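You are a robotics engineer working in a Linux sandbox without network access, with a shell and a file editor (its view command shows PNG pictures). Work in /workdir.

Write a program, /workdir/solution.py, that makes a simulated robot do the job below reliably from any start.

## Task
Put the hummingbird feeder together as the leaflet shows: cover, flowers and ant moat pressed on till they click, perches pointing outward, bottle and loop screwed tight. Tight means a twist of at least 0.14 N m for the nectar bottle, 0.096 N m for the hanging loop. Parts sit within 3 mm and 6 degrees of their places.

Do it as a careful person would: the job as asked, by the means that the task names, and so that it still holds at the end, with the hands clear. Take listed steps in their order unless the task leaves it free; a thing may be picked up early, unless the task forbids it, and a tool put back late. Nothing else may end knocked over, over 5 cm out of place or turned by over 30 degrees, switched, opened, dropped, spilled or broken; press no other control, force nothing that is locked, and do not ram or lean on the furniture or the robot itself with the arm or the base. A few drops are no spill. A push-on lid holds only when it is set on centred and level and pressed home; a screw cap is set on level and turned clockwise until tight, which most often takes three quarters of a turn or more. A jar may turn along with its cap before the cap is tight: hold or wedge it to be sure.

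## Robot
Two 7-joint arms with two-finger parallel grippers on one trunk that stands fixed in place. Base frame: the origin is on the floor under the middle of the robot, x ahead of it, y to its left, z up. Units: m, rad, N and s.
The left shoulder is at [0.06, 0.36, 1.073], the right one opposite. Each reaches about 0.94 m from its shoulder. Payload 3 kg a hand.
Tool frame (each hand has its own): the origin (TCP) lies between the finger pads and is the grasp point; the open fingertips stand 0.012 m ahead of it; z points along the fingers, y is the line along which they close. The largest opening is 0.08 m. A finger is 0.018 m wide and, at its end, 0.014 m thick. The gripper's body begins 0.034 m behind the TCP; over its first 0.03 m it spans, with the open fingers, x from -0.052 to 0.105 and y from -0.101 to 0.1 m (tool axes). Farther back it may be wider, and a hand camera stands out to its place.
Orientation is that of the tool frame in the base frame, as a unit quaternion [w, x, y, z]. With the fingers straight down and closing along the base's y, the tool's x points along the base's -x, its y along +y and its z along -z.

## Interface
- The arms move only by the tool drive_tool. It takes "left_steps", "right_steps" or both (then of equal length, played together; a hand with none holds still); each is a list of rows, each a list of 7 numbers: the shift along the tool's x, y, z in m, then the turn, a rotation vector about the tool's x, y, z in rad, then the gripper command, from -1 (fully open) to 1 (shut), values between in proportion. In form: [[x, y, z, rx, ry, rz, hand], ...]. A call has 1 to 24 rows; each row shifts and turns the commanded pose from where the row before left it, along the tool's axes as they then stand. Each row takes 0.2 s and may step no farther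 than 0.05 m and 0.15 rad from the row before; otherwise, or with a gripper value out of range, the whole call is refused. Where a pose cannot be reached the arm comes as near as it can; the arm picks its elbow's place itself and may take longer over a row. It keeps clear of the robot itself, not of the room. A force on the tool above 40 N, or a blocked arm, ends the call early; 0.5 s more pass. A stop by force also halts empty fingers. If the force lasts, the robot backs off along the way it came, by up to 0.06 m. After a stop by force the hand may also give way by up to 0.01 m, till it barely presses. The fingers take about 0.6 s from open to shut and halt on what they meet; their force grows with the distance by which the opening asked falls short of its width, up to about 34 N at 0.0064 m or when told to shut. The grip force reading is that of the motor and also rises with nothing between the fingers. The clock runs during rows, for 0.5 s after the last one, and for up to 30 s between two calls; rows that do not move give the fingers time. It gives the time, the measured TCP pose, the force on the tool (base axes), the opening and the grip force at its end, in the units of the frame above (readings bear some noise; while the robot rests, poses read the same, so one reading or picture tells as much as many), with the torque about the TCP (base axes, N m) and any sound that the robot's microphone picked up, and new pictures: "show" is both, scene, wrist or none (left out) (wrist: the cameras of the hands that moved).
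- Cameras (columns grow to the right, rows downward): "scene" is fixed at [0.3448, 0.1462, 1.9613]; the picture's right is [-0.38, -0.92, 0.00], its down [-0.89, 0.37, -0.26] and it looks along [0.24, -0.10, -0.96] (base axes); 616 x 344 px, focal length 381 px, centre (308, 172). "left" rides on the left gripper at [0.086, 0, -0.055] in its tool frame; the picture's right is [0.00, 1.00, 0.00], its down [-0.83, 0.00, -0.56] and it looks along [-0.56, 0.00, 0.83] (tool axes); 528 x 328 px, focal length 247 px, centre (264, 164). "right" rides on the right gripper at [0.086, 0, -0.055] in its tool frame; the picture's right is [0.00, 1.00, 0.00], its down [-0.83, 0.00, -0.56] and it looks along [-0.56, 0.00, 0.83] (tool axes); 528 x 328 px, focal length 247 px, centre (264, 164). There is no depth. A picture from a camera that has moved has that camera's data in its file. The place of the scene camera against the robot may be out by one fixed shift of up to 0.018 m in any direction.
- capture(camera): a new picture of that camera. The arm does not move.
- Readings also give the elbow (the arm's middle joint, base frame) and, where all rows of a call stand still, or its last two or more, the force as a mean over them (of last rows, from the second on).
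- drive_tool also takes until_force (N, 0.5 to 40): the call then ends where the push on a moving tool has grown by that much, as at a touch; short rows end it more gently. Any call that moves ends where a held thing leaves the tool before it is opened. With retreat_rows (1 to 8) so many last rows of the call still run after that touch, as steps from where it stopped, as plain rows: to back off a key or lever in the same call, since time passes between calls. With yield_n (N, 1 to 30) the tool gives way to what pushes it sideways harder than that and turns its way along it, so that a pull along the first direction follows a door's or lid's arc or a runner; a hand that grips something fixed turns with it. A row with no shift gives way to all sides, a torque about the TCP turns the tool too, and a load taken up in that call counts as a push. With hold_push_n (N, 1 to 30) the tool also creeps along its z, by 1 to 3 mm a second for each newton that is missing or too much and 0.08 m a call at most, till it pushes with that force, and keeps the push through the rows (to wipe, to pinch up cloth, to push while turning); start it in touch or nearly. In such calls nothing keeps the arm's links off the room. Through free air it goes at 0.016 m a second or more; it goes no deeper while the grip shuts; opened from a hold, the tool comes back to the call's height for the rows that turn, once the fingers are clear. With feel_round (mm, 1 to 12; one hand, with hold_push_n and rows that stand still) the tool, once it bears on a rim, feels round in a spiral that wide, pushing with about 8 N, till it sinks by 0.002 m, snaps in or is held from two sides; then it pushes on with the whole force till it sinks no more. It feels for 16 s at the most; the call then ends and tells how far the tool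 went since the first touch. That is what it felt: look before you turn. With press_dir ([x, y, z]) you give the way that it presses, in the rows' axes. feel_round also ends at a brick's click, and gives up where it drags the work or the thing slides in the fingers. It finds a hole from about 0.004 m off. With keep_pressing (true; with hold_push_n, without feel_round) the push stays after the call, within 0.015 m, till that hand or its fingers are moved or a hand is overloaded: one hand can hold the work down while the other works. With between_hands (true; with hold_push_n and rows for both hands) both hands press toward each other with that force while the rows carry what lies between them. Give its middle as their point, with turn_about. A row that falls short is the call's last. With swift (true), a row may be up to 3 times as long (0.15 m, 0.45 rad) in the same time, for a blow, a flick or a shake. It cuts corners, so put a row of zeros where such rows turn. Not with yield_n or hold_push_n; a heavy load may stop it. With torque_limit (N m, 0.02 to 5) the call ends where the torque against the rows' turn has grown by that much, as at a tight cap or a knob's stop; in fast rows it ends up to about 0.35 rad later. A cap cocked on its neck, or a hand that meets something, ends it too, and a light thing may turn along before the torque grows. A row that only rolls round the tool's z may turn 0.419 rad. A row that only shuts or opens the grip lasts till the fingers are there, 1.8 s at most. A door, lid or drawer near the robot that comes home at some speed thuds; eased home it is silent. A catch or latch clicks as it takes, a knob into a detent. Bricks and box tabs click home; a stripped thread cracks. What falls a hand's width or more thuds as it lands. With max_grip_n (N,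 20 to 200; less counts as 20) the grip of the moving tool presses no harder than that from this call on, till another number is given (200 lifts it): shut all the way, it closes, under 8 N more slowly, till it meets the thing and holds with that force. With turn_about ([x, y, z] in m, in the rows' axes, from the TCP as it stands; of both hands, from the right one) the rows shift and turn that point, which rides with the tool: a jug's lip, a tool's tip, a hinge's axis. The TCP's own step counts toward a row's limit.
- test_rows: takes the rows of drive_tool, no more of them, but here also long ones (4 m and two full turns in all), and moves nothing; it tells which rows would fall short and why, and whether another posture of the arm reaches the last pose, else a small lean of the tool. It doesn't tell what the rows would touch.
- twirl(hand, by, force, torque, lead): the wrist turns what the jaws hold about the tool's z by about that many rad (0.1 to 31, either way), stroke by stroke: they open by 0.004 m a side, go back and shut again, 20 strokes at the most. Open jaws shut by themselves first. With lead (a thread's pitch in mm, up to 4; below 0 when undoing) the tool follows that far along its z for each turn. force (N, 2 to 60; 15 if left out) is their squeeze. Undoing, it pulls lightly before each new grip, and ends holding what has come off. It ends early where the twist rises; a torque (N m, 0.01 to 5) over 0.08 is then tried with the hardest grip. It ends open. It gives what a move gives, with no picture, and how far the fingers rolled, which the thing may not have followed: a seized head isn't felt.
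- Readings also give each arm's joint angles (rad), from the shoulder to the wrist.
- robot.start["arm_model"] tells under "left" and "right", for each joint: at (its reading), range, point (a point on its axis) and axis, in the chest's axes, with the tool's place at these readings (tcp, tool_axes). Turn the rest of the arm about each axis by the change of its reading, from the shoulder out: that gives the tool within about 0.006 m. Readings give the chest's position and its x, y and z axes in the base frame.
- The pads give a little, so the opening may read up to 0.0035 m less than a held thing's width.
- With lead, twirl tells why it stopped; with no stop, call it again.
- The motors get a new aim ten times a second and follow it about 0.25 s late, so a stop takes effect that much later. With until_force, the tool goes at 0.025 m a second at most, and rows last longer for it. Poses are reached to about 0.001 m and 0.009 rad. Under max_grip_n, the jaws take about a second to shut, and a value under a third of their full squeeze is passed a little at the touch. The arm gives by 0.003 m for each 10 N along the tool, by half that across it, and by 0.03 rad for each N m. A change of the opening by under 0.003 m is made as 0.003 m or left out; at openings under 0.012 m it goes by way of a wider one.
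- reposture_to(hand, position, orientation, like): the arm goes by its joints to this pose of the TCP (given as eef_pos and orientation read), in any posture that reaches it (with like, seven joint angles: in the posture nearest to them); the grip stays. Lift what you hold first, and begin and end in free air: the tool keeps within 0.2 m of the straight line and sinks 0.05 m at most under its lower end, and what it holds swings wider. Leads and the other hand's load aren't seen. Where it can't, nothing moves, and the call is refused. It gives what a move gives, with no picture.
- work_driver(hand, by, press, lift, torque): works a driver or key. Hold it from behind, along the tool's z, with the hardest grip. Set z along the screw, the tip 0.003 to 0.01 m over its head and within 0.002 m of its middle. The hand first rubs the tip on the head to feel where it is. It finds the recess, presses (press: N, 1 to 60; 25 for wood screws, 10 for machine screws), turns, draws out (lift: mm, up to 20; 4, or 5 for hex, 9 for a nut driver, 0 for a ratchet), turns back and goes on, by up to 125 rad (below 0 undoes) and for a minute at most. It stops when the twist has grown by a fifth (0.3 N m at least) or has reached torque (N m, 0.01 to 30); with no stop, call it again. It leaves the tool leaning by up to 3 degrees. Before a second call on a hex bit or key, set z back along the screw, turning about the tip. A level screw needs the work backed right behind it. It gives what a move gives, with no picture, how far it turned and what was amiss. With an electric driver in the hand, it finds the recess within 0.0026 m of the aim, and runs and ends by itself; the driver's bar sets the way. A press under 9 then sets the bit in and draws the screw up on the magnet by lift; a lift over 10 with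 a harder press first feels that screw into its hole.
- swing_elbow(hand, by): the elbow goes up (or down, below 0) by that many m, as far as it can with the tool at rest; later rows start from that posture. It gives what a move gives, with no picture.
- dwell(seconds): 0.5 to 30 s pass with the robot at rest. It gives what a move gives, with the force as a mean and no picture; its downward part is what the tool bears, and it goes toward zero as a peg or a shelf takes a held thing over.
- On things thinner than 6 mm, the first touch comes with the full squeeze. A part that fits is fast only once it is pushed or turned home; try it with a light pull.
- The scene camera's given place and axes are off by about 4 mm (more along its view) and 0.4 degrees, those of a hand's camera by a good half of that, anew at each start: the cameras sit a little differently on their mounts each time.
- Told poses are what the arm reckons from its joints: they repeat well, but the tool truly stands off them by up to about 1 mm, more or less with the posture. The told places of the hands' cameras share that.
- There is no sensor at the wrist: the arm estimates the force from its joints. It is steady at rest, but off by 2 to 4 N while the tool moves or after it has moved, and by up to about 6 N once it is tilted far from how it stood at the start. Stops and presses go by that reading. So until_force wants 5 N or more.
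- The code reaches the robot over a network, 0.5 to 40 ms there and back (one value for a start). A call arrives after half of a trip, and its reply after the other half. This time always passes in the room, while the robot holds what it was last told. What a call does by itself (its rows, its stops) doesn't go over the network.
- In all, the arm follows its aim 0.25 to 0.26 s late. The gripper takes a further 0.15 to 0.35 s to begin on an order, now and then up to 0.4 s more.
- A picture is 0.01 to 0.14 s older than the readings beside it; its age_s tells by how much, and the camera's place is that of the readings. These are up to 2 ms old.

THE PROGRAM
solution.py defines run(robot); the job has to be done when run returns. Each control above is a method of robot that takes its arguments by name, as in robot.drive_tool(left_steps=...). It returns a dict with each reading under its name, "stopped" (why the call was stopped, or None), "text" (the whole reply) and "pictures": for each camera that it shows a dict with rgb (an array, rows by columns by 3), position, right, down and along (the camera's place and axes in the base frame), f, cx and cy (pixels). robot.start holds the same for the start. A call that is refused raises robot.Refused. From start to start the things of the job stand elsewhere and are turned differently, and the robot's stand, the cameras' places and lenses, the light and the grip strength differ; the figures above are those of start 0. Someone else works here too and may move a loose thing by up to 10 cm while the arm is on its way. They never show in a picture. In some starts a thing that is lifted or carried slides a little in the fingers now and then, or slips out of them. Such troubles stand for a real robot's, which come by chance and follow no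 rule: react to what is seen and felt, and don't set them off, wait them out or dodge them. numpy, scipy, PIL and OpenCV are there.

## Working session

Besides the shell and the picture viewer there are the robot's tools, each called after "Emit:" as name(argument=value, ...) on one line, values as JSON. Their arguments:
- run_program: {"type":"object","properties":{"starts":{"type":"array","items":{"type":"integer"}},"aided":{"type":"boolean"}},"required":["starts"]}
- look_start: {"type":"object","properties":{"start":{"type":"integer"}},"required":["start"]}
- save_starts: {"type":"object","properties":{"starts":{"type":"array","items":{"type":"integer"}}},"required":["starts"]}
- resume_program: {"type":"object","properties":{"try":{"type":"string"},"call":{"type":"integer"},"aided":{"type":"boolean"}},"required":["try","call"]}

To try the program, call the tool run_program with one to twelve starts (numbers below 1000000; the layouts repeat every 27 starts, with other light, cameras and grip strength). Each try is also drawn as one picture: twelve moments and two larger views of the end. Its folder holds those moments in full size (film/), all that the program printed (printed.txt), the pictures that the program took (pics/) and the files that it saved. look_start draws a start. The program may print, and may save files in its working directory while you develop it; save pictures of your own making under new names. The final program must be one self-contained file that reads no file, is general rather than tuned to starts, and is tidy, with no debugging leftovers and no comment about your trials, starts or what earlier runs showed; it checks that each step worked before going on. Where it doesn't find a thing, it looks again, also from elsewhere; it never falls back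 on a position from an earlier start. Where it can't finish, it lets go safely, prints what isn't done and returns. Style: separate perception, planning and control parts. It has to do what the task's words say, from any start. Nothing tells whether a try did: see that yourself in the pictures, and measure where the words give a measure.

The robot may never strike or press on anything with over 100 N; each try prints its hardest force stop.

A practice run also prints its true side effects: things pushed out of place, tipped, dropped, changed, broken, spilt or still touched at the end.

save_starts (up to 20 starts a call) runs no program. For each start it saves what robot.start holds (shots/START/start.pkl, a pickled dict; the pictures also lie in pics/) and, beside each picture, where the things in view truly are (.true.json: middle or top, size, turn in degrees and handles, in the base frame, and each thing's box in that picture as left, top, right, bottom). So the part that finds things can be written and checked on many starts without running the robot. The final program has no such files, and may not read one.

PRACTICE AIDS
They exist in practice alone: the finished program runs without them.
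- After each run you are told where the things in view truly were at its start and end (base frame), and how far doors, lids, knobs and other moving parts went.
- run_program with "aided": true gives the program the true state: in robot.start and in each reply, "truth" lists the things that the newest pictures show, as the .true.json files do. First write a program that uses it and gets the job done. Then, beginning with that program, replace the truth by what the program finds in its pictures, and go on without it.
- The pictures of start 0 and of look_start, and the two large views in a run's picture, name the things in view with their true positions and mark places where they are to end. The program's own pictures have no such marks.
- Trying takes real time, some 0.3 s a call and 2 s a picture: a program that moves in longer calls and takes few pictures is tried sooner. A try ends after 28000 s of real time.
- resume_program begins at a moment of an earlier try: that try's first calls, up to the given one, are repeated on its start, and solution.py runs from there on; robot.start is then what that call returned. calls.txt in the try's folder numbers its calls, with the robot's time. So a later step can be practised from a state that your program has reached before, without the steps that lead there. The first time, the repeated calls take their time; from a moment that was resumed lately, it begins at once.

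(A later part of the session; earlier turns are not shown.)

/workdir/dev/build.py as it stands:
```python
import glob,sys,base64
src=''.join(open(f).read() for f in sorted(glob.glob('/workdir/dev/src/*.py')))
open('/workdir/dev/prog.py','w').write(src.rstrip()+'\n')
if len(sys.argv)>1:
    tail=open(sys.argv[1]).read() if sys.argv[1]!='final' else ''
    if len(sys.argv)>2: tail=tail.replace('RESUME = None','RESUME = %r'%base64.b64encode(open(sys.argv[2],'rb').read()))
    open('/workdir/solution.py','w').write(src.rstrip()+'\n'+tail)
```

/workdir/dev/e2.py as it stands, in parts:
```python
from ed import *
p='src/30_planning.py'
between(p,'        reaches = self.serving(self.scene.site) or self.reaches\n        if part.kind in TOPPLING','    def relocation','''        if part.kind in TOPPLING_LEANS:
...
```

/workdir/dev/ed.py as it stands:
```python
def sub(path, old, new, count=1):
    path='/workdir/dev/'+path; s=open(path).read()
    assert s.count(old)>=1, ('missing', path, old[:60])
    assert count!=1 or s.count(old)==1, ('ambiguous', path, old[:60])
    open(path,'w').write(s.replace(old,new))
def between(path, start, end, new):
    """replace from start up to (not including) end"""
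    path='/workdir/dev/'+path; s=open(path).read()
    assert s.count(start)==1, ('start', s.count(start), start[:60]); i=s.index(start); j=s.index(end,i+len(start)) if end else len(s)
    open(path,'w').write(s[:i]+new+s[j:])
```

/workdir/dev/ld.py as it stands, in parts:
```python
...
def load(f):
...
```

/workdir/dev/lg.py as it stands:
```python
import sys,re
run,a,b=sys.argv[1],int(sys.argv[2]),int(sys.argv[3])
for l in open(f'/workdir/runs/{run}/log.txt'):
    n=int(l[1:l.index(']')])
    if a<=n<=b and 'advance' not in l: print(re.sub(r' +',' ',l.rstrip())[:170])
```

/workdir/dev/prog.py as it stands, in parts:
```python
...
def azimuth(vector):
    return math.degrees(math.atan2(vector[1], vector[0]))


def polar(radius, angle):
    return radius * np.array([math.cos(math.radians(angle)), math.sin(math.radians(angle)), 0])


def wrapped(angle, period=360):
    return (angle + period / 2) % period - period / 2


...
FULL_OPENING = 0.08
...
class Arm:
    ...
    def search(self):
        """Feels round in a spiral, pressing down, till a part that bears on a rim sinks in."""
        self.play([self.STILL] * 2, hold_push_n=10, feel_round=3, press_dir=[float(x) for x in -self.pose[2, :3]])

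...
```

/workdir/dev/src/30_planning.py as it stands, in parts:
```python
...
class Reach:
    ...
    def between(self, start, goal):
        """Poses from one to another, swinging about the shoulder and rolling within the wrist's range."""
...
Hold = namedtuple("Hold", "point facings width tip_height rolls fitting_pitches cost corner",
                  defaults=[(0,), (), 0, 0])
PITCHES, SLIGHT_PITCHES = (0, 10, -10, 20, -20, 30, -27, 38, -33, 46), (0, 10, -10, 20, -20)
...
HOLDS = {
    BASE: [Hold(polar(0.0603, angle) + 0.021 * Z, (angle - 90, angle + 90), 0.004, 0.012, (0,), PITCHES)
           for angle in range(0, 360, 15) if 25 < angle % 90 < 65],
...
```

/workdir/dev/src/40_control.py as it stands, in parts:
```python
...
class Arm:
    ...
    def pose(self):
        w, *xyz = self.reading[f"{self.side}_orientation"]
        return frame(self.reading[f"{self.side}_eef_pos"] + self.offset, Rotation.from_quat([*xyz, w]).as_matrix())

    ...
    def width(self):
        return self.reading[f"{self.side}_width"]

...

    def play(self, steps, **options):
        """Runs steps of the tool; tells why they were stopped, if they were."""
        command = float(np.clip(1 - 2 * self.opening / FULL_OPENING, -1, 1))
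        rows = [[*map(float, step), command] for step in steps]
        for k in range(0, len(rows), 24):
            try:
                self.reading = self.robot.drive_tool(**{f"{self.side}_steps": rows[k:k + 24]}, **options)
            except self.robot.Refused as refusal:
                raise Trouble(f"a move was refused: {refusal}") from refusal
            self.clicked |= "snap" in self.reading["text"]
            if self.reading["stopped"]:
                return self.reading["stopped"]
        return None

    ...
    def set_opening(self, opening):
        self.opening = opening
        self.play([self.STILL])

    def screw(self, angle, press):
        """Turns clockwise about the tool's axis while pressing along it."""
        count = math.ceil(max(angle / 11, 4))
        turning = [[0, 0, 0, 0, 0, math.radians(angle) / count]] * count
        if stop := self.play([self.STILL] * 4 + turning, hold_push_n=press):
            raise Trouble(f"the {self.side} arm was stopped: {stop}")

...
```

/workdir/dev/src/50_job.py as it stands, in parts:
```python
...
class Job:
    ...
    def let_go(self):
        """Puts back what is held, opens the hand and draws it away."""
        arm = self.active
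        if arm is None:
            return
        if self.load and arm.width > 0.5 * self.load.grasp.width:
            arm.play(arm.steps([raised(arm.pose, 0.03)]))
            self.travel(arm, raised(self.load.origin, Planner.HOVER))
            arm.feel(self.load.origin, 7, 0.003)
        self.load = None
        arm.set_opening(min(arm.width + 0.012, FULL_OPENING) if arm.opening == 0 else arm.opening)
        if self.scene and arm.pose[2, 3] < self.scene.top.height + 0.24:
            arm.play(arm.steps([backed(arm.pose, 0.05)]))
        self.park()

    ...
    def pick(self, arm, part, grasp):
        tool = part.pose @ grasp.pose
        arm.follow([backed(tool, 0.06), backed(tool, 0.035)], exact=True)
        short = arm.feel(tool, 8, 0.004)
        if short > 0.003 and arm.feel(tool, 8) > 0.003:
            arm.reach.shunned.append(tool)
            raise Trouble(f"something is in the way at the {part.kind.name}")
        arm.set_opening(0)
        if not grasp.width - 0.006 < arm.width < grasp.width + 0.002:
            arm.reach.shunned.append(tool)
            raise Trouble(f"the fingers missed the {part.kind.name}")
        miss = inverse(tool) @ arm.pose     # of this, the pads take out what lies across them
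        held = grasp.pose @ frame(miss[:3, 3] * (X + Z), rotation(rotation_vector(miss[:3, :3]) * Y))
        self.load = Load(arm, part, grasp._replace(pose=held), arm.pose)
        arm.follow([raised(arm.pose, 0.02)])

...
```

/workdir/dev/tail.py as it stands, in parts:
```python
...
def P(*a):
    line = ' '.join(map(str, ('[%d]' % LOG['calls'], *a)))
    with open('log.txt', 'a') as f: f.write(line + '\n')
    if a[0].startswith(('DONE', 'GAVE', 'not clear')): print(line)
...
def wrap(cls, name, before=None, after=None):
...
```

```bash
cd /workdir/dev; python lg.py 030_start12 440 600; ls ../runs/030_start12/s*.pkl | tail -5; echo; python lg.py 030_start3 690 800
```

```text
[441] measure loop err [0.3 1.8 0.9] yaw -0.1 tilt 106/106 0.87/181 0.37/115
[451] held [-0.1 0. -0.5] [ 0. -0.2 -0. ] w 0.0275 err [-0.1 -0.1 -0.6] yaw -0.3 tilt 1/0 0.75/227
[451] feeder moat turn 0.0 [ 0.5565 -0.0942 1.0255] err [-0.5 -0.2 1. ] yaw -0.5 tilt 0/0 0.92/36
[456] press 6 0.1 False
[457] press 9 0.1 False
[460] feeder moat turn 0.0 [ 0.5555 -0.0946 1.0255] err [ 0.5 -0.6 1. ] yaw -0.5 tilt 0/0 0.65/145
[460] confirm err [ 0.5 -0.6 0.1] yaw 0.4 tilt 0/0 rel 27.4 0.74/230
[464] feeder base turn 0.2 [ 0.5555 -0.0955 0.886 ] err [ 0.5 -1.5 0.8] yaw -0.7 tilt 0/0 0.87/324
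[471] screw 180 z 1.0813 F 15.8
[472] feeder base turn 0.0 [ 0.5561 -0.0965 0.886 ] err [ 0.1 -1.5 0.8] yaw -0.7 tilt 0/0 0.89/372
[477] feeder base turn -0.4 [ 0.5553 -0.0967 0.886 ] err [-0.7 -1.7 0.8] yaw -1.1 tilt 0/0 0.88/320
[484] screw 180 z 1.0807 F 13.8
[485] feeder base turn 0.3 [ 0.5567 -0.0968 0.886 ] err [ 0.7 -0.8 0.8] yaw -0.8 tilt 0/0 0.90/369
[490] feeder base turn -0.3 [ 0.5562 -0.0974 0.886 ] err [ 0.2 -1.4 0.8] yaw -1.2 tilt 0/0 0.88/325
[497] screw 180 z 1.0807 F 14.7
[498] feeder base turn 0.6 [ 0.5574 -0.0977 0.886 ] err [ 0.4 -0.7 0.8] yaw -0.6 tilt 0/0 0.88/375
[503] feeder base turn -0.1 [ 0.557 -0.0984 0.886 ] err [-0. -1.4 0.8] yaw -0.7 tilt 0/0 0.88/322
[510] screw 180 z 1.0806 F 14.4
[511] feeder base turn 0.3 [ 0.5576 -0.0995 0.886 ] err [ 0.6 -0.5 0.8] yaw -1.3 tilt 0/0 0.86/384
[516] feeder base turn -0.3 [ 0.5573 -0.1003 0.886 ] err [-0.7 -1.3 0.8] yaw -1.6 tilt 0/0 0.89/327
[523] screw 180 z 1.0795 F 16.0
[524] feeder base turn 0.4 [ 0.5584 -0.1009 0.886 ] err [ 0.4 -0.9 0.8] yaw -1.2 tilt 0/0 0.87/374
[529] feeder base turn -0.4 [ 0.5582 -0.1017 0.886 ] err [ 0.2 -1.7 0.8] yaw -1.6 tilt 0/0 0.89/328
[536] screw 180 z 1.0795 F 15.6
[537] feeder base turn 0.2 [ 0.5589 -0.1021 0.886 ] err [ 0.9 -1.1 0.8] yaw -1.4 tilt 0/0 0.88/367
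[542] feeder base turn -0.3 [ 0.5584 -0.1026 0.886 ] err [-0.6 -1.6 0.8] yaw -1.7 tilt 0/0 0.89/322
[549] screw 15 z 1.0794 F 16.1
[550] feeder base turn -8.8 [ 0.5597 -0.1038 0.886 ] err [-0.3 -0.8 0.8] yaw -1.5 tilt 0/0 0.83/379
[555] DONE setbacks 0 t1354
../runs/030_start12/s0350.pkl
../runs/030_start12/s0416.pkl
../runs/030_start12/s0439.pkl
../runs/030_start12/s0460.pkl
../runs/030_start12/s0553.pkl

[691] held [-0. 0. -0.] [ 0. -0. 0.] w 0.0266 err [ 0.1 0.6 -0.2] yaw -164.8 tilt 1/4 0.34/202 0.33/215 0.23/156
[691] feeder moat turn 0.0 [ 0.7581 -0.3491 1.0235] err [ 0.1 0.9 -1. ] yaw 0.4 tilt 0/0 0.77/44
[696] elbow off right [-0.04 -0.1 0.05]
[696] press 6 7.7 False
[697] press 9 7.6 False
[698] text ['the right tool went since the first touch: [0.0014, -0.0013, -0.0062]', 'stopped in row 2 (right hand): it sank and bears again, or is held from two sides; t
[698] search z 1.0767 False
[699] press 9 1.1 False
[701] elbow off right [-0.06 -0.12 0.12]
[702] feeder moat turn 0.0 [ 0.7586 -0.3513 1.0237] err [-0.4 0.7 -0.8] yaw 0.4 tilt 0/0 0.73/140
[702] confirm err [-0.4 0.7 -1.7] yaw -178.4 tilt 0/0 rel 28.1 0.69/214
[703] elbow off right [-0.07 -0.11 0.14]
[704] elbow off right [-0.07 -0.14 0.17]
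[705] elbow off right [-0.07 -0.14 0.17]
[706] feeder base turn -3.1 [ 0.7579 -0.3535 0.8842] err [-1.1 -1.5 -1. ] yaw -2.5 tilt 0/0 0.80/321
[707] elbow off right [-0.07 -0.15 0.18]
[708] elbow off right [-0.07 -0.14 0.17]
[709] elbow off right [-0.07 -0.15 0.18]
[710] elbow off right [-0.07 -0.14 0.17]
[711] elbow off right [-0.06 -0.16 0.17]
[712] elbow off right [-0.06 -0.16 0.18]
[713] elbow off right [-0.05 -0.16 0.16]
[713] screw 180 z 1.0807 F 17.7
[714] feeder base turn -0.0 [ 0.7562 -0.3555 0.8842] err [ 0.2 -1.5 -1. ] yaw -1.6 tilt 0/0 0.80/359
[715] elbow off right [-0.05 -0.17 0.16]
[716] elbow off right [-0.05 -0.16 0.15]
[717] elbow off right [-0.05 -0.15 0.14]
[718] elbow off right [-0.05 -0.15 0.12]
[719] feeder base turn -0.2 [ 0.7546 -0.3554 0.8842] err [-1.4 -1.4 -1. ] yaw -1.8 tilt 0/0 0.86/297
[720] elbow off right [-0.05 -0.16 0.13]
[721] elbow off right [-0.05 -0.16 0.13]
[722] elbow off right [-0.05 -0.15 0.13]
[723] elbow off right [-0.05 -0.15 0.12]
[724] elbow off right [-0.04 -0.17 0.14]
[725] elbow off right [-0.04 -0.17 0.14]
[726] elbow off right [-0.05 -0.17 0.14]
[726] screw 180 z 1.0804 F 16.0
[727] feeder base turn -0.1 [ 0.756 -0.356 0.8842] err [ 1. -2. -1.] yaw -1.9 tilt 0/0 0.86/327
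[728] elbow off right [-0.04 -0.17 0.14]
[729] elbow off right [-0.05 -0.16 0.14]
[730] elbow off right [-0.05 -0.15 0.13]
[731] elbow off right [-0.03 -0.14 0.09]
[732] feeder base turn -0.2 [ 0.754 -0.3562 0.8842] err [-1. -2.2 -1. ] yaw -2.1 tilt 0/0 0.88/296
[733] elbow off right [-0.03 -0.15 0.1 ]
[734] elbow off right [-0.03 -0.15 0.1 ]
[735] elbow off right [-0.03 -0.15 0.1 ]
[736] elbow off right [-0.03 -0.15 0.1 ]
[737] elbow off right [-0.03 -0.16 0.1 ]
[738] elbow off right [-0.03 -0.16 0.1 ]
[739] elbow off right [-0.04 -0.16 0.13]
[739] screw 180 z 1.0793 F 16.6
[740] feeder base turn 0.0 [ 0.7548 -0.3572 0.8842] err [-0.2 -2.2 -1. ] yaw -2.0 tilt 0/0 0.85/332
[741] elbow off right [-0.04 -0.16 0.13]
[742] elbow off right [-0.04 -0.16 0.12]
[743] elbow off right [-0.04 -0.15 0.11]
[744] elbow off right [-0.03 -0.13 0.07]
[745] feeder base turn -0.3 [ 0.7537 -0.3573 0.8842] err [-1.3 -1.3 -1. ] yaw -2.4 tilt 0/0 0.88/301
[746] elbow off right [-0.03 -0.14 0.07]
[747] elbow off right [-0.03 -0.13 0.07]
[748] elbow off right [-0.03 -0.14 0.07]
[749] elbow off right [-0.03 -0.14 0.07]
[750] elbow off right [-0.02 -0.14 0.08]
[751] elbow off right [-0.02 -0.14 0.08]
[752] elbow off right [-0.04 -0.16 0.11]
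[752] screw 180 z 1.0789 F 16.0
[753] feeder base turn 0.4 [ 0.7549 -0.357 0.8842] err [ 0.9 -1. -1. ] yaw -2.0 tilt 0/0 0.83/330
[754] elbow off right [-0.04 -0.16 0.11]
[755] elbow off right [-0.04 -0.16 0.11]
[756] elbow off right [-0.04 -0.15 0.1 ]
[757] elbow off right [-0.02 -0.12 0.05]
[758] feeder base turn -0.2 [ 0.7528 -0.3573 0.8842] err [-1.2 -1.3 -1. ] yaw -2.2 tilt 0/0 0.88/302
[759] elbow off right [-0.02 -0.13 0.06]
[760] elbow off right [-0.02 -0.12 0.06]
[761] elbow off right [-0.02 -0.13 0.06]
[762] elbow off right [-0.02 -0.12 0.06]
[763] elbow off right [-0.02 -0.13 0.06]
[764] elbow off right [-0.02 -0.13 0.06]
[765] elbow off right [-0.03 -0.16 0.1 ]
[765] screw 180 z 1.0788 F 15.2
[766] feeder base turn -0.0 [ 0.7536 -0.3585 0.8842] err [ 0.6 -1.5 -1. ] yaw -2.2 tilt 0/0 0.84/330
[767] elbow off right [-0.03 -0.16 0.1 ]
[768] elbow off right [-0.03 -0.16 0.1 ]
[769] elbow off right [-0.03 -0.15 0.09]
[771] feeder base turn -0.2 [ 0.7523 -0.3583 0.8842] err [-0.7 -1.3 -1. ] yaw -2.4 tilt 0/0 0.89/298
[772] elbow off right [-0.02 -0.11 0.04]
[773] elbow off right [-0.02 -0.11 0.04]
[774] elbow off right [-0.02 -0.11 0.04]
[775] elbow off right [-0.02 -0.11 0.04]
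[776] elbow off right [-0.01 -0.12 0.05]
[777] elbow off right [-0.02 -0.12 0.05]
[778] elbow off right [-0.03 -0.16 0.1 ]
[778] screw 180 z 1.0786 F 16.1
[779] feeder base turn -0.0 [ 0.7532 -0.3588 0.8842] err [ 0.2 -1.8 -1. ] yaw -1.4 tilt 0/0 0.85/327
[780] elbow off right [-0.03 -0.16 0.1 ]
[781] elbow off right [-0.03 -0.15 0.1 ]
[782] elbow off right [-0.03 -0.14 0.09]
[784] feeder base turn -0.3 [ 0.7518 -0.3589 0.8842] err [-1.2 -1.9 -1. ] yaw -1.7 tilt 0/0 0.87/297
[789] elbow off right [-0.01 -0.12 0.04]
[790] elbow off right [-0.01 -0.12 0.04]
[791] elbow off right [-0.02 -0.12 0.05]
[791] screw 15 z 1.0789 F 15.8
[792] feeder base turn -9.3 [ 0.7522 -0.3598 0.8842] err [-0.8 -0.8 -1. ] yaw -2.1 tilt 0/0 0.79/345
[793] elbow off right [-0.01 -0.12 0.05]
[794] elbow off right [-0.02 -0.12 0.05]
[795] elbow off right [-0.02 -0.11 0.04]
[796] elbow off right [-0.17 -0.27 0.15]
[796] DONE setbacks 6 t1835
```

```bash
cd /workdir/dev; cat > e3.py <<'EOF'
from ed import *
p='src/40_control.py'
between(p,'    def play(self, steps, **options):','        for k in range(0, len(rows), 24):','''    def play(self, steps, openings=None, **options):
        """Runs steps of the tool, each with an opening of the fingers; tells why they were stopped, if they were."""
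        rows = [[*map(float, step), float(np.clip(1 - 2 * opening / FULL_OPENING, -1, 1))]
                for step, opening in zip(steps, openings or itertools.repeat(self.opening))]
''')
sub(p,'''    def screw(self, angle, press):''','''    def grip(self, width):
        """Shuts the fingers in small steps, so that they meet a thing gently; tells whether it has about this width."""
        openings = [*np.arange(self.opening - 0.0035, max(width - 0.005, 0.012), -0.0035), 0]
        self.opening = 0
        self.play([self.STILL] * len(openings), openings)
        return self.holds(width)

    def holds(self, width):
        return max(width - 0.006, 0.0008) < self.width < width + 0.003

    def screw(self, angle, press):''')
p='src/50_job.py'
sub(p,'''        arm.set_opening(0)
        if not grasp.width - 0.006 < arm.width < grasp.width + 0.002:
''','''        if not arm.grip(grasp.width):
''')
sub(p,'''            arm.set_opening(0)
            if abs(arm.width - top_grip.width) > 0.004:
''','''            if not arm.grip(top_grip.width):
''')
sub(p,'''        if self.load and arm.width > 0.5 * self.load.grasp.width:
''','''        arm.play([arm.STILL] * 5)       # emptied fingers take a moment to shut
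        if self.load and arm.holds(self.load.grasp.width):
''')
p='src/30_planning.py'
sub(p,'Hold(polar(0.0603, angle) + 0.021 * Z, (angle - 90, angle + 90), 0.004, 0.012, (0,), PITCHES)','Hold(polar(0.0608, angle) + 0.0245 * Z, (angle - 90, angle + 90), 0.0025, 0.0155, (0,), PITCHES)')
EOF
python e3.py; grep -h "held" ../runs/030*/log.txt | awk '{for(i=1;i<=NF;i++) if($i=="w") print $(i+1)}' | sort | uniq -c | tr '\n' ' '
cat > x5.py <<'EOF'
exec(open('/dev/null').read())
EOF
python - <<'EOF'
t=open('/workdir/dev/tail.py').read()
t+='''
def show(tag, arm):
    r = arm.robot.capture(camera=arm.side); T = r['truth']; b = [t for t in T if 'base' in t['name']]
    if not b: print(tag, 'no base'); return
    b = b[0]; out = {}
    for t in T:
        if 'perch' in t['name']: out[round((azimuth(np.subtract(t['centre'], b['centre'])) - b['yaw']) / 90) % 4] = int(wrapped(t['yaw'] - b['yaw'], 90))
    top = [(t['centre'], t['tilt']) for t in T if 'loop' in t['name']]
    P('SHOW', tag, b['centre'], b['yaw'], 'tilt', b['tilt'], [out.get(k) for k in range(4)], top, np.round(arm.reading[arm.side + '_wrist_force']), arm.pose[:2, 3].round(4))
wrap(Arm, 'grip', lambda arm, w: show('before', arm), lambda r, arm, w: show('grip  ', arm))
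wrap(Arm, 'screw', None, lambda r, arm, a, p: show('screw ', arm))
wrap(Arm, 'unhand', None, lambda r, arm, a, p: show('unhand', arm))
'''
open('/workdir/dev/x5.py','w').write(t)
EOF
python build.py x5.py ../runs/030_start12/s0460.pkl
```

```text
      1 0.0134       1 0.0135       4 0.0136      16 0.0137       3 0.0138       8 0.0139       2 0.0239       4 0.0241       3 0.0242       4 0.0243       3 0.0244       1 0.0246       1 0.0253       4 0.0254       2 0.0255       2 0.0256       5 0.0257       2 0.0258       2 0.0259       2 0.0266       4 0.0274       2 0.0275       1 0.0486       4 0.0488       2 0.049       1 0.0491       1 0.0505       1 0.0506       1 0.0507       1 0.0515       1 0.0517       1 0.0518       1 0.052       1 0.0548       1 0.055       2 0.0551       1 0.0553       2 0.0554 
```

Emit:
resume_program(try="030_start12", call=460, aided=true)

```text
start 12: the program ran to its end; ended at 877 s after 123 calls; force stops 1, the hardest at 40 N; side effects: none; picture: runs/033_start12/film.png
truly, at the start (base frame, m): feeder base middle [0.655, -0.288, 0.898], turned 91.0 degrees; feeder perch middle [0.637, 0.087, 0.893], turned -99.0 degrees; feeder perch middle [0.81, -0.238, 0.893], turned 159.0 degrees; feeder perch middle [0.617, 0.186, 0.893], turned -93.0 degrees; feeder perch middle [0.617, 0.31, 0.893], turned -30.0 degrees; feeder cover middle [0.548, -0.024, 0.898], turned 87.0 degrees; feeder flower middle [0.554, 0.101, 0.892], turned -107.0 degrees; feeder flower middle [0.542, 0.159, 0.892], turned -60.0 degrees; feeder flower middle [0.603, 0.245, 0.892], turned -170.0 degrees; feeder flower middle [0.547, 0.24, 0.892], turned 121.0 degrees; nectar bottle middle [0.774, -0.459, 0.913], turned 144.0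 degrees; ant moat middle [0.625, -0.461, 0.902], turned -24.0 degrees; hanging loop middle [0.522, -0.231, 0.893], turned -32.0 degrees; feeder leaflet middle [0.77, 0.16, 1.018], turned -90.0 degrees; ribbon drawer middle [0.608, 0.153, 0.754], slid to 0.0 (shut 0.0, open 0.28); gift tag drawer middle [0.608, -0.293, 0.754], slid to 0.0 (shut 0.0, open 0.28)
truly, at the end (base frame, m): feeder base middle [0.561, -0.105, 0.898], turned 157.0 degrees; feeder perch middle [0.64, -0.138, 0.899], turned -22.0 degrees; feeder perch middle [0.529, -0.184, 0.899], turned -111.0 degrees; feeder perch middle [0.594, -0.027, 0.899], turned 68.0 degrees; feeder perch middle [0.483, -0.073, 0.899], turned 158.0 degrees; feeder cover middle [0.561, -0.105, 0.92], turned 158.0 degrees; feeder flower middle [0.579, -0.062, 0.923], turned -128.0 degrees; feeder flower middle [0.604, -0.123, 0.923], turned 89.0 degrees; feeder flower middle [0.518, -0.087, 0.923], turned 158.0 degrees; feeder flower middle [0.544, -0.148, 0.923], turned 156.0 degrees; nectar bottle middle [0.561, -0.105, 0.976], turned -112.0 degrees; ant moat middle [0.561, -0.105, 1.042], turned 32.0 degrees; hanging loop middle [0.561, -0.105, 1.071], turned 176.0 degrees
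truly, parts that move: ribbon drawer slides from 0 (shut) to 280 (open) mm: 0 at the start, 0 to 0 on the way, 0 at the end; gift tag drawer slides from 0 (shut) to 280 (open) mm: 0 at the start, 0 to 0 on the way, 0 at the end; streamer drawer slides from 0 (shut) to 280 (open) mm: 0 at the start, 0 to 0 on the way, 0 at the end; balloon drawer slides from 0 (shut) to 280 (open) mm: 0 at the start, 0 to 0 on the way, 0 at the end
[583] DONE setbacks 0 t1220
```

```bash
cd /workdir/dev; grep "SHOW\|screw" ../runs/033_start12/log.txt | cut -c1-170
```

```text
[470] SHOW before [0.555, -0.094, 0.898] 166.0 tilt 0 [2, 1, 1, 1] [([0.555, -0.094, 1.074], 0)] [ 1.  0. -1.] [ 0.556 -0.096]
[472] SHOW grip   [0.556, -0.096, 0.898] 166.0 tilt 0 [2, 2, 1, 0] [([0.556, -0.096, 1.074], 0)] [-0.  0. -1.] [ 0.5559 -0.0961]
[473]   screw 180 z 1.0807 F 15.8
[474] SHOW screw  [0.556, -0.096, 0.898] 166.0 tilt 0 [2, 2, 1, 0] [([0.556, -0.096, 1.074], 0)] [-2. -1. 16.] [ 0.5559 -0.096 ]
[478] SHOW unhand [0.556, -0.096, 0.898] 166.0 tilt 0 [2, 2, 1, 0] [([0.556, -0.096, 1.074], 0)] [ 2.  0. -2.] [ 0.5558 -0.0959]
[487] SHOW before [0.556, -0.096, 0.898] 166.0 tilt 0 [2, 2, 1, 0] [([0.556, -0.096, 1.074], 0)] [-0.  1. -0.] [ 0.5559 -0.0977]
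[489] SHOW grip   [0.557, -0.099, 0.898] 166.0 tilt 0 [1, 2, 1, 1] [([0.557, -0.099, 1.074], 0)] [-1.  1. -0.] [ 0.5562 -0.0985]
[490]   screw 180 z 1.0805 F 15.2
[491] SHOW screw  [0.557, -0.098, 0.898] 166.0 tilt 0 [1, 2, 1, 1] [([0.557, -0.098, 1.073], 0)] [ 3. -2. 15.] [ 0.5576 -0.0977]
[495] SHOW unhand [0.557, -0.098, 0.898] 166.0 tilt 0 [1, 1, 1, 1] [([0.557, -0.098, 1.073], 0)] [ 1. -0.  0.] [ 0.5562 -0.0975]
[504] SHOW before [0.557, -0.098, 0.898] 166.0 tilt 0 [1, 1, 1, 1] [([0.557, -0.098, 1.073], 0)] [ 0.  1. -0.] [ 0.5572 -0.0996]
[506] SHOW grip   [0.558, -0.1, 0.898] 167.0 tilt 0 [0, 1, 1, 0] [([0.558, -0.1, 1.073], 0)] [1. 0. 0.] [ 0.5572 -0.0997]
[507]   screw 180 z 1.0798 F 15.7
[508] SHOW screw  [0.558, -0.1, 0.898] 167.0 tilt 0 [0, 1, 1, 0] [([0.558, -0.1, 1.073], 0)] [-2. -1. 16.] [ 0.5583 -0.0994]
[512] SHOW unhand [0.558, -0.1, 0.898] 167.0 tilt 0 [0, 1, 1, 0] [([0.558, -0.1, 1.073], 0)] [-1.  1. -2.] [ 0.5576 -0.1002]
[521] SHOW before [0.558, -0.1, 0.898] 167.0 tilt 0 [0, 1, 1, 0] [([0.558, -0.1, 1.073], 0)] [ 1. -1. -2.] [ 0.5577 -0.1007]
[523] SHOW grip   [0.558, -0.101, 0.898] 167.0 tilt 0 [0, 1, 1, 0] [([0.558, -0.101, 1.073], 0)] [ 0. -1. -1.] [ 0.5577 -0.1008]
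[524]   screw 180 z 1.0810 F 17.1
[525] SHOW screw  [0.558, -0.101, 0.898] 167.0 tilt 0 [0, 1, 1, 0] [([0.559, -0.101, 1.072], 0)] [-4. -3. 17.] [ 0.5588 -0.1004]
[529] SHOW unhand [0.559, -0.101, 0.898] 167.0 tilt 0 [0, 1, 1, 0] [([0.559, -0.101, 1.072], 0)] [ 0.  0. -2.] [ 0.5582 -0.1013]
[538] SHOW before [0.559, -0.101, 0.898] 167.0 tilt 0 [0, 1, 1, 0] [([0.559, -0.101, 1.072], 0)] [ 0. -0.  0.] [ 0.5578 -0.103 ]
[540] SHOW grip   [0.559, -0.103, 0.898] 167.0 tilt 0 [0, 1, 1, 0] [([0.559, -0.103, 1.072], 0)] [ 0. -1.  0.] [ 0.5577 -0.1032]
[541]   screw 180 z 1.0793 F 16.4
[542] SHOW screw  [0.559, -0.103, 0.898] 167.0 tilt 0 [0, 1, 1, 0] [([0.559, -0.103, 1.072], 0)] [ 2.  1. 16.] [ 0.5596 -0.1028]
[546] SHOW unhand [0.559, -0.103, 0.898] 167.0 tilt 0 [0, 1, 1, 0] [([0.559, -0.103, 1.072], 0)] [2. 2. 0.] [ 0.5582 -0.1029]
[555] SHOW before [0.559, -0.103, 0.898] 167.0 tilt 0 [0, 1, 1, 0] [([0.559, -0.103, 1.072], 0)] [ 1.  0. -0.] [ 0.5593 -0.105 ]
[557] SHOW grip   [0.559, -0.105, 0.898] 168.0 tilt 0 [-1, 1, 0, 0] [([0.559, -0.105, 1.072], 0)] [ 0.  1. -0.] [ 0.5592 -0.1051]
[558]   screw 180 z 1.0793 F 14.4
[559] SHOW screw  [0.56, -0.104, 0.898] 167.0 tilt 0 [0, 1, 0, 0] [([0.56, -0.105, 1.071], 0)] [ 0. -0. 14.] [ 0.5596 -0.1044]
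[563] SHOW unhand [0.56, -0.104, 0.898] 167.0 tilt 0 [0, 1, 0, 0] [([0.56, -0.104, 1.071], 0)] [ 2.  1. -0.] [ 0.5596 -0.1051]
[572] SHOW before [0.56, -0.104, 0.898] 167.0 tilt 0 [0, 1, 0, 0] [([0.56, -0.104, 1.071], 0)] [ 2. -0. -0.] [ 0.56   -0.1055]
[574] SHOW grip   [0.56, -0.106, 0.898] 166.0 tilt 0 [0, 1, 1, 0] [([0.56, -0.106, 1.071], 0)] [ 2. -0. -0.] [ 0.56   -0.1055]
[575]   screw 15 z 1.0791 F 15.7
[576] SHOW screw  [0.561, -0.105, 0.898] 157.0 tilt 0 [1, 2, 1, 2] [([0.561, -0.105, 1.071], 0)] [ 0. -1. 16.] [ 0.5609 -0.105 ]
[580] SHOW unhand [0.561, -0.105, 0.898] 157.0 tilt 0 [1, 2, 1, 1] [([0.561, -0.105, 1.071], 0)] [1. 1. 1.] [ 0.5599 -0.1057]
```

```bash
cd /workdir/dev; cat > f1.py <<'EOF'
import sys,glob,re
for run in sys.argv[1:]:
  for d in sorted(glob.glob(f'/workdir/runs/{run}*')):
    try: L=open(d+'/log.txt').read().split('\n')
    except OSError: continue
    move=''
    for i,l in enumerate(L):
        if 'MOVE' in l: move=' '.join(l.split()[2:4])
        if ' search ' in l:
            j=max(k for k in range(i) if ' held ' in L[k]); held=L[j]; fe=[x for x in L[j:i] if ' feeder ' in x]
            pr=[x.split()[-2] for x in L[j:i] if ' press ' in x]
            t=[x for x in L[j:i] if 'first touch' in x]; went=re.search(r'touch: (\[.*?\])',t[-1])[1] if t else ''
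            ok='sank' if t and 'sank' in t[-1] else 'snap' if 'True' in l else 'NO'
            g=lambda s:re.sub(r' +',' ',s[s.index('err'):]) if 'err' in s else s[-20:]
            print(d.split('start')[1],l.split()[0],move,'| held',g(held),'| feeder',g(fe[0]) if fe else '','|',pr,went,ok)
EOF
python f1.py 030
```

```text
11 [255] left flower | held w the measured one'] | feeder  | [] [0.0003, -0.0008, -0.0065] sank
11 [297] left flower | held w the measured one'] | feeder  | [] [0.0003, 0.0007, -0.0063] sank
11 [381] right bottle | held w the measured one'] | feeder  | [] [0.0002, 0.0015, -0.0079] sank
11 [471] right moat | held w the measured one'] | feeder  | [] [-0.0029, 0.0027, -0.0088] sank
11 [537] left loop | held w the measured one'] | feeder  | [] [0.0024, 0.0001, -0.0067] sank
12 [254] left flower | held w the measured one'] | feeder  | [] [-0.0014, -0.0006, -0.0065] sank
13 [225] right flower | held err [-0.3 1.3 -2.4] yaw -2.8 tilt 0/1 0.76/93 | feeder err [-0.1 -0.1 -2. ] yaw 0.2 tilt 0/0 0.81/107 | ['6.3', '6.1'] [-0.0028, -0.0011, 0.0] NO
13 [395] right moat | held w the measured one'] | feeder  | [] [-0.0008, 0.0003, -0.0081] sank
3 [166] right perch | held w the measured one'] | feeder  | [] [-0.0021, -0.001, -0.0121] sank
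3 [430] right bottle | held w the measured one'] | feeder  | [] [-0.001, -0.0029, -0.0082] sank
3 [615] right loop | held w the measured one'] | feeder  | [] [-0.0012, -0.0045, -0.004] NO
3 [698] right loop | held w the measured one'] | feeder  | [] [0.0014, -0.0013, -0.0062] sank
4 [98] left perch | held w the measured one'] | feeder  | [] [-0.0006, 0.0012, -0.0118] sank
6 [126] left perch | held w the measured one'] | feeder  | [] [0.0014, 0.0015, -0.0119] sank
6 [275] left flower | held err [ 1.6 1.1 -1. ] yaw 0.2 tilt 1/0 0.95/98 | feeder err [-0.8 -0.5 0. ] yaw -0.6 tilt 0/0 1.00/194 | ['6.6', '6.6'] [-0.0001, 0.0029, -0.0004] NO
6 [326] left flower | held err [ 1.4 0.3 -1.4] yaw 0.5 tilt 0/1 0.91/102 | feeder err [1.5 1.8 0. ] yaw -0.0 tilt 0/0 0.75/398 | ['5.8', '5.8'] [-0.0012, -0.0028, -0.0055] NO
6 [375] left flower | held err [ 1.4 0.1 -0.7] yaw 0.5 tilt 1/0 0.91/96 | feeder err [0.7 2.7 0. ] yaw -0.3 tilt 0/0 0.70/399 | ['6.3', '6.3'] [-0.0031, -0.001, -0.0006] NO
6 [409] right bottle | held err [ 0.2 -0.3 -0.7] yaw -1.2 tilt 2/0 0.61/180 | feeder err [-0.3 1.5 0. ] yaw -1.2 tilt 0/0 0.00/0 | ['7.6', '7.5'] [-0.0003, 0.0031, -0.0001] NO
7 [158] left perch | held w the measured one'] | feeder  | [] [-0.0013, 0.0016, -0.012] sank
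7 [242] right perch | held w the measured one'] | feeder  | [] [-0.0011, -0.0011, -0.012] sank
7 [353] left flower | held w the measured one'] | feeder  | [] [0.0005, -0.0004, -0.0069] sank
7 [399] right bottle | held w the measured one'] | feeder  | [] [0.0004, -0.0039, -0.0081] sank
9 [341] left flower | held w the measured one'] | feeder  | [] [-0.0008, -0.001, -0.0065] sank
9 [474] right moat | held w the measured one'] | feeder  | [] [0.0002, 0.0011, -0.0087] sank
```

```bash
cd /workdir/dev; sed -i "s/if ' held ' in L\[k\])/if re.match(r'\\\\[\\\\d+\\\\]  held ',L[k]))/" f1.py; python f1.py 030; python lg.py 030_start6 255 420 | grep -v elbow
```

```text
11 [255] left flower | held err [ 1.7 -1.1 1.6] yaw -0.2 tilt 1/1 0.76/107 | feeder err [ 1.5 -0.1 2. ] yaw -0.1 tilt 0/0 0.74/178 | ['5.1', '4.6'] [0.0003, -0.0008, -0.0065] sank
11 [297] left flower | held err [ 1. -1. 0.4] yaw -0.7 tilt 0/0 0.94/101 | feeder err [0.8 1.2 2. ] yaw 0.7 tilt 0/0 0.69/292 | ['4.8', '4.4'] [0.0003, 0.0007, -0.0063] sank
11 [381] right bottle | held err [1.2 1.2 0.3] yaw 10.6 tilt 1/1 0.67/198 | feeder err [0.5 0.5 2. ] yaw 0.3 tilt 0/0 0.67/3 | ['7.1', '7.1'] [0.0002, 0.0015, -0.0079] sank
11 [471] right moat | held err [-0.8 1.4 0.7] yaw -0.5 tilt 0/0 0.70/194 | feeder err [0.6 0.1 1. ] yaw 9.8 tilt 0/0 0.84/232 | ['8.8', '8.8'] [-0.0029, 0.0027, -0.0088] sank
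11 [537] left loop | held err [1.1 1.2 1.6] yaw 2.7 tilt 0/3 0.63/211 | feeder err [ 0.3 -0.1 1. ] yaw -0.2 tilt 0/0 1.00/53 | ['7.8', '7.8'] [0.0024, 0.0001, -0.0067] sank
12 [254] left flower | held err [-0.7 -0.2 1.4] yaw -0.5 tilt 0/0 0.90/103 | feeder err [-0.7 -1. 2. ] yaw 0.3 tilt 0/0 0.84/116 | ['4.7', '4.6'] [-0.0014, -0.0006, -0.0065] sank
13 [225] right flower | held err [-0.3 1.3 -2.4] yaw -2.8 tilt 0/1 0.76/93 | feeder err [-0.1 -0.1 -2. ] yaw 0.2 tilt 0/0 0.81/107 | ['6.3', '6.1'] [-0.0028, -0.0011, 0.0] NO
13 [395] right moat | held err [-1. -0.1 -3.3] yaw 0.5 tilt 0/0 0.54/189 | feeder err [-0.2 0.2 -3. ] yaw -7.1 tilt 0/0 0.80/232 | ['8.2', '8.1'] [-0.0008, 0.0003, -0.0081] sank
3 [166] right perch | held err [-0.8 -0.7 -0.8] yaw 0.4 tilt 0/0 0.97/193 | feeder err [ 0.6 -0.8 -1.1] yaw -0.2 tilt 0/0 0.86/236 | ['12.0', '12.0'] [-0.0021, -0.001, -0.0121] sank
3 [430] right bottle | held err [-1.4 0.6 0.2] yaw -7.3 tilt 1/2 0.75/234 | feeder err [-0.3 -1.2 0. ] yaw 0.3 tilt 0/0 0.00/0 | ['8.4', '8.3'] [-0.001, -0.0029, -0.0082] sank
3 [615] right loop | held err [-0. 1.7 -2. ] yaw -15.2 tilt 0/5 0.35/205 0.22/217 0.15/199 | feeder err [ 0. 1.4 -1.1] yaw 0.4 tilt 0/0 0.80/45 | ['6.4', '6.4'] [-0.0012, -0.0045, -0.004] NO
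3 [698] right loop | held err [ 0.1 0.6 -0.2] yaw -164.8 tilt 1/4 0.34/202 0.33/215 0.23/156 | feeder err [ 0.1 0.9 -1. ] yaw 0.4 tilt 0/0 0.77/44 | ['7.7', '7.6'] [0.0014, -0.0013, -0.0062] sank
4 [98] left perch | held err [-1.8 0. 5.7] yaw 0.5 tilt 0/3 0.00/38 | feeder err [ 0.7 -0.7 2.9] yaw 0.5 tilt 0/0 0.76/197 | ['14.3', '14.3'] [-0.0006, 0.0012, -0.0118] sank
6 [126] left perch | held err [ 0.9 0.3 -0.2] yaw -0.1 tilt 1/0 1.00/56 | feeder err [ 2.6 0.2 -1.1] yaw 0.9 tilt 0/0 0.39/224 | ['12.9', '12.9'] [0.0014, 0.0015, -0.0119] sank
6 [275] left flower | held err [ 1.6 1.1 -1. ] yaw 0.2 tilt 1/0 0.95/98 | feeder err [-0.8 -0.5 0. ] yaw -0.6 tilt 0/0 1.00/194 | ['6.6', '6.6'] [-0.0001, 0.0029, -0.0004] NO
6 [326] left flower | held err [ 1.4 0.3 -1.4] yaw 0.5 tilt 0/1 0.91/102 | feeder err [1.5 1.8 0. ] yaw -0.0 tilt 0/0 0.75/398 | ['5.8', '5.8'] [-0.0012, -0.0028, -0.0055] NO
6 [375] left flower | held err [ 1.4 0.1 -0.7] yaw 0.5 tilt 1/0 0.91/96 | feeder err [0.7 2.7 0. ] yaw -0.3 tilt 0/0 0.70/399 | ['6.3', '6.3'] [-0.0031, -0.001, -0.0006] NO
6 [409] right bottle | held err [ 0.2 -0.3 -0.7] yaw -1.2 tilt 2/0 0.61/180 | feeder err [-0.3 1.5 0. ] yaw -1.2 tilt 0/0 0.00/0 | ['7.6', '7.5'] [-0.0003, 0.0031, -0.0001] NO
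7 [158] left perch | held err [-0.1 0.7 1.4] yaw 0.2 tilt 0/0 1.00/196 | feeder err [2.9 0.4 0.9] yaw 0.5 tilt 0/0 0.81/202 | ['12.3', '12.3'] [-0.0013, 0.0016, -0.012] sank
7 [242] right perch | held err [ 2. -0.3 0.6] yaw -0.1 tilt 1/1 1.00/38 | feeder err [-1.1 1.5 0.9] yaw 0.4 tilt 0/0 0.93/132 | ['11.4', '11.4'] [-0.0011, -0.0011, -0.012] sank
7 [353] left flower | held err [0.3 0.8 1.6] yaw -1.8 tilt 0/0 0.90/86 | feeder err [1.5 0.9 2. ] yaw 0.4 tilt 0/0 0.86/191 | ['6.0', '5.7'] [0.0005, -0.0004, -0.0069] sank
7 [399] right bottle | held err [-1. -0.4 0.4] yaw -12.6 tilt 1/3 0.66/210 | feeder err [-0.1 0.3 2. ] yaw 0.2 tilt 0/0 1.00/2 | ['7.3', '7.3'] [0.0004, -0.0039, -0.0081] sank
9 [341] left flower | held err [1.2 0.1 2.4] yaw -1.2 tilt 0/1 0.65/102 | feeder err [0.9 0.2 4. ] yaw 0.4 tilt 0/0 0.65/397 | ['4.3', '4.2'] [-0.0008, -0.001, -0.0065] sank
9 [474] right moat | held err [0.2 1. 3.2] yaw -0.4 tilt 1/1 0.70/182 | feeder err [-0.6 0.7 3. ] yaw -0.8 tilt 0/0 0.55/266 | ['9.0', '9.0'] [0.0002, 0.0011, -0.0087] sank
[257] feeder cover turn -0.7 [ 0.6078 -0.0643 0.906 ] err [-0.2 0.7 0. ] yaw -0.1 tilt 0/0 0.83/166
[257] confirm err [ 1.5 0.6 -0.3] yaw 0.4 tilt 0/0 rel 20.1 1.00/81
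[257] MOVE left flower seat cost 0.7 [0.642 0.337] -> [ 0.654 -0.066] pitch 0 t639
[259] measure flower err [ 1.9 -0.8 -0.8] yaw 0.5 tilt 0/0 1.00/89
[268] held [ 0.5 0.8 -0.4] [-0. -0.2 0.3] w 0.0246 err [ 1.6 1.1 -1. ] yaw 0.2 tilt 1/0 0.95/98
[268] feeder cover turn -0.5 [ 0.6072 -0.0655 0.906 ] err [-0.8 -0.5 0. ] yaw -0.6 tilt 0/0 1.00/194
[273] press 6 6.6 False
[274] press 9 6.6 False
[275] text ['the left tool went since the first touch: [-0.0001, 0.0029, -0.0004]']
[275] search z 0.9380 False
[278] held [ 0. -0.1 -0.5] [-0. -0.3 1.5] w 0.0243 err [1.3 0.8 0.3] yaw 1.2 tilt 1/2 0.97/97
[278] feeder cover turn 1.6 [ 0.6135 -0.065 0.906 ] err [0.5 1. 0. ] yaw -0.0 tilt 0/0 0.93/244
[283] press 6 -0.2 False
[284] text ['heard: snap']
[284] press 14 -0.1 True
[288] feeder cover turn 0.1 [ 0.6139 -0.065 0.906 ] err [0.9 1. 0. ] yaw 0.0 tilt 0/0 0.62/276
[288] confirm err [ 0.6 1.4 -0.3] yaw 0.2 tilt 0/0 rel 17.7 0.77/102
[288] MOVE left flower seat cost 1.0 [0.541 0.149] -> [ 0.615 -0.019] pitch 10 t764
[290] measure flower err [ 1.1 1.4 -0.8] yaw -0.1 tilt 0/0 1.00/90
[299] held [ 0.5 0.8 -0.5] [-0. -0.2 0.1] w 0.0256 err [ 0.6 1.5 -0.7] yaw 0.1 tilt 0/0 0.97/99
[299] feeder cover turn -0.2 [ 0.6134 -0.0645 0.906 ] err [0.4 1.5 0. ] yaw -0.1 tilt 0/0 0.90/179
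[304] press 6 4.7 False
[305] text ['heard: snap']
[305] press 9 -1.4 True
[308] feeder cover turn 0.2 [ 0.6137 -0.0646 0.906 ] err [-0.3 2.4 0. ] yaw 0.1 tilt 0/0 0.75/317
[308] confirm err [ 1.2 1.6 -0.3] yaw -0.0 tilt 0/0 rel 18.5 1.00/97
[308] MOVE left flower seat cost 1.2 [0.542 0.359] -> [ 0.613 -0.111] pitch 10 t799
[310] measure flower err [-0.5 0.3 -0.8] yaw 0.0 tilt 0/0 0.40/88 0.42/88 0.29/83
[319] held [ 0.7 0.3 -0.1] [-0.2 -0.2 -1.4] w 0.0253 err [ 1.4 0.3 -1.4] yaw 0.5 tilt 0/1 0.91/102
[319] feeder cover turn -0.1 [ 0.6155 -0.0652 0.906 ] err [1.5 1.8 0. ] yaw -0.0 tilt 0/0 0.75/398
[324] press 6 5.8 False
[325] press 9 5.8 False
[326] text ['the left tool went since the first touch: [-0.0012, -0.0028, -0.0055]']
[326] search z 0.9338 False
[327] press 14 1.7 False
[328] press 21 1.3 False
[329] text ['stopped in row 6 (left hand): the force on the tool passed its limit at 41 N (the readings are from after the stop); the commanded pose is now the measured o
[329] press 28 1.4 False
[330] press 34 1.4 False
[333] ! check_load the flower has shifted between the fingers 0.10/98 0.04/96 0.09/99
[333] ! carry_out the flower has shifted between the fingers
[356] stock top 0.884 flo[0.53 0.35] bot[ 0.81 -0.39] moa[ 0.7 -0.48] loo[ 0.57 -0.26]
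[356] MOVE left flower seat cost 1.1 [0.534 0.349] -> [ 0.616 -0.122] pitch 10 t960
[359] measure flower err [ 1.2 0.3 -0.8] yaw 0.6 tilt 0/0 0.97/88
[368] held [ 0.5 0.9 -0.4] [-0.2 -0.3 -1. ] w 0.0243 err [ 1.4 0.1 -0.7] yaw 0.5 tilt 1/0 0.91/96
[368] feeder cover turn 0.2 [ 0.6187 -0.0733 0.906 ] err [0.7 2.7 0. ] yaw -0.3 tilt 0/0 0.70/399
[373] press 6 6.3 False
[374] press 9 6.3 False
[375] text ['the left tool went since the first touch: [-0.0031, -0.001, -0.0006]']
[375] search z 0.9388 False
[378] held [ 0.3 -0.2 -0.6] [-0.1 -0.5 -0.7] w 0.0243 err [1.7 1.2 0.4] yaw -0.5 tilt 1/4 0.87/103
[378] feeder cover turn -0.5 [ 0.6184 -0.0811 0.906 ] err [0.4 0.9 0. ] yaw 0.2 tilt 0/0 0.70/431
[383] text ['heard: snap']
[383] press 6 -0.9 True
[386] feeder cover turn 2.5 [ 0.623 -0.0802 0.906 ] err [1. 0.8 0. ] yaw -0.3 tilt 0/0 0.62/534
[386] confirm err [ 0.7 2. -0.3] yaw 0.3 tilt 0/0 rel 19.1 0.85/91
[386] MOVE right bottle seat cost 0.1 [ 0.813 -0.389] -> [ 0.623 -0.08 ] pitch 20 t1088
[390] feeder cover turn -1.0 [ 0.6217 -0.0795 0.906 ] err [-0.3 1.5 0. ] yaw -1.2 tilt 0/0 0.76/549
[390] MOVE right bottle seat cost 0.1 [ 0.813 -0.389] -> [ 0.622 -0.079] pitch 20 t1098
[392] measure bottle err [ 0.8 2.3 -1.3] yaw -1.1 tilt 90/90 0.78/321
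[402] held [ 0. 0.4 -0.3] [ 0.1 -1.8 -0.1] w 0.0554 err [ 0.2 -0.3 -0.7] yaw -1.2 tilt 2/0 0.61/180
[402] feeder cover turn -0.0 [ 0.6217 -0.0795 0.906 ] err [-0.3 1.5 0. ] yaw -1.2 tilt 0/0 0.00/0
[407] press 6 7.6 False
[408] press 9 7.5 False
[409] text ['the right tool went since the first touch: [-0.0003, 0.0031, -0.0001]']
[409] search z 1.0055 False
[410] press 9 -0.4 False
[413] feeder cover turn 5.9 [ 0.6193 -0.0757 0.906 ] err [-1.7 0.3 0. ] yaw -0.4 tilt 0/0 0.71/322
[413] confirm err [-1.7 0.3 -1. ] yaw 4.6 tilt 0/0 rel 15.6 0.48/328
[416] feeder base turn -0.7 [ 0.6206 -0.0771 0.884 ] err [-0.4 -1.1 -1.1] yaw 0.4 tilt 0/0 0.72/395
```

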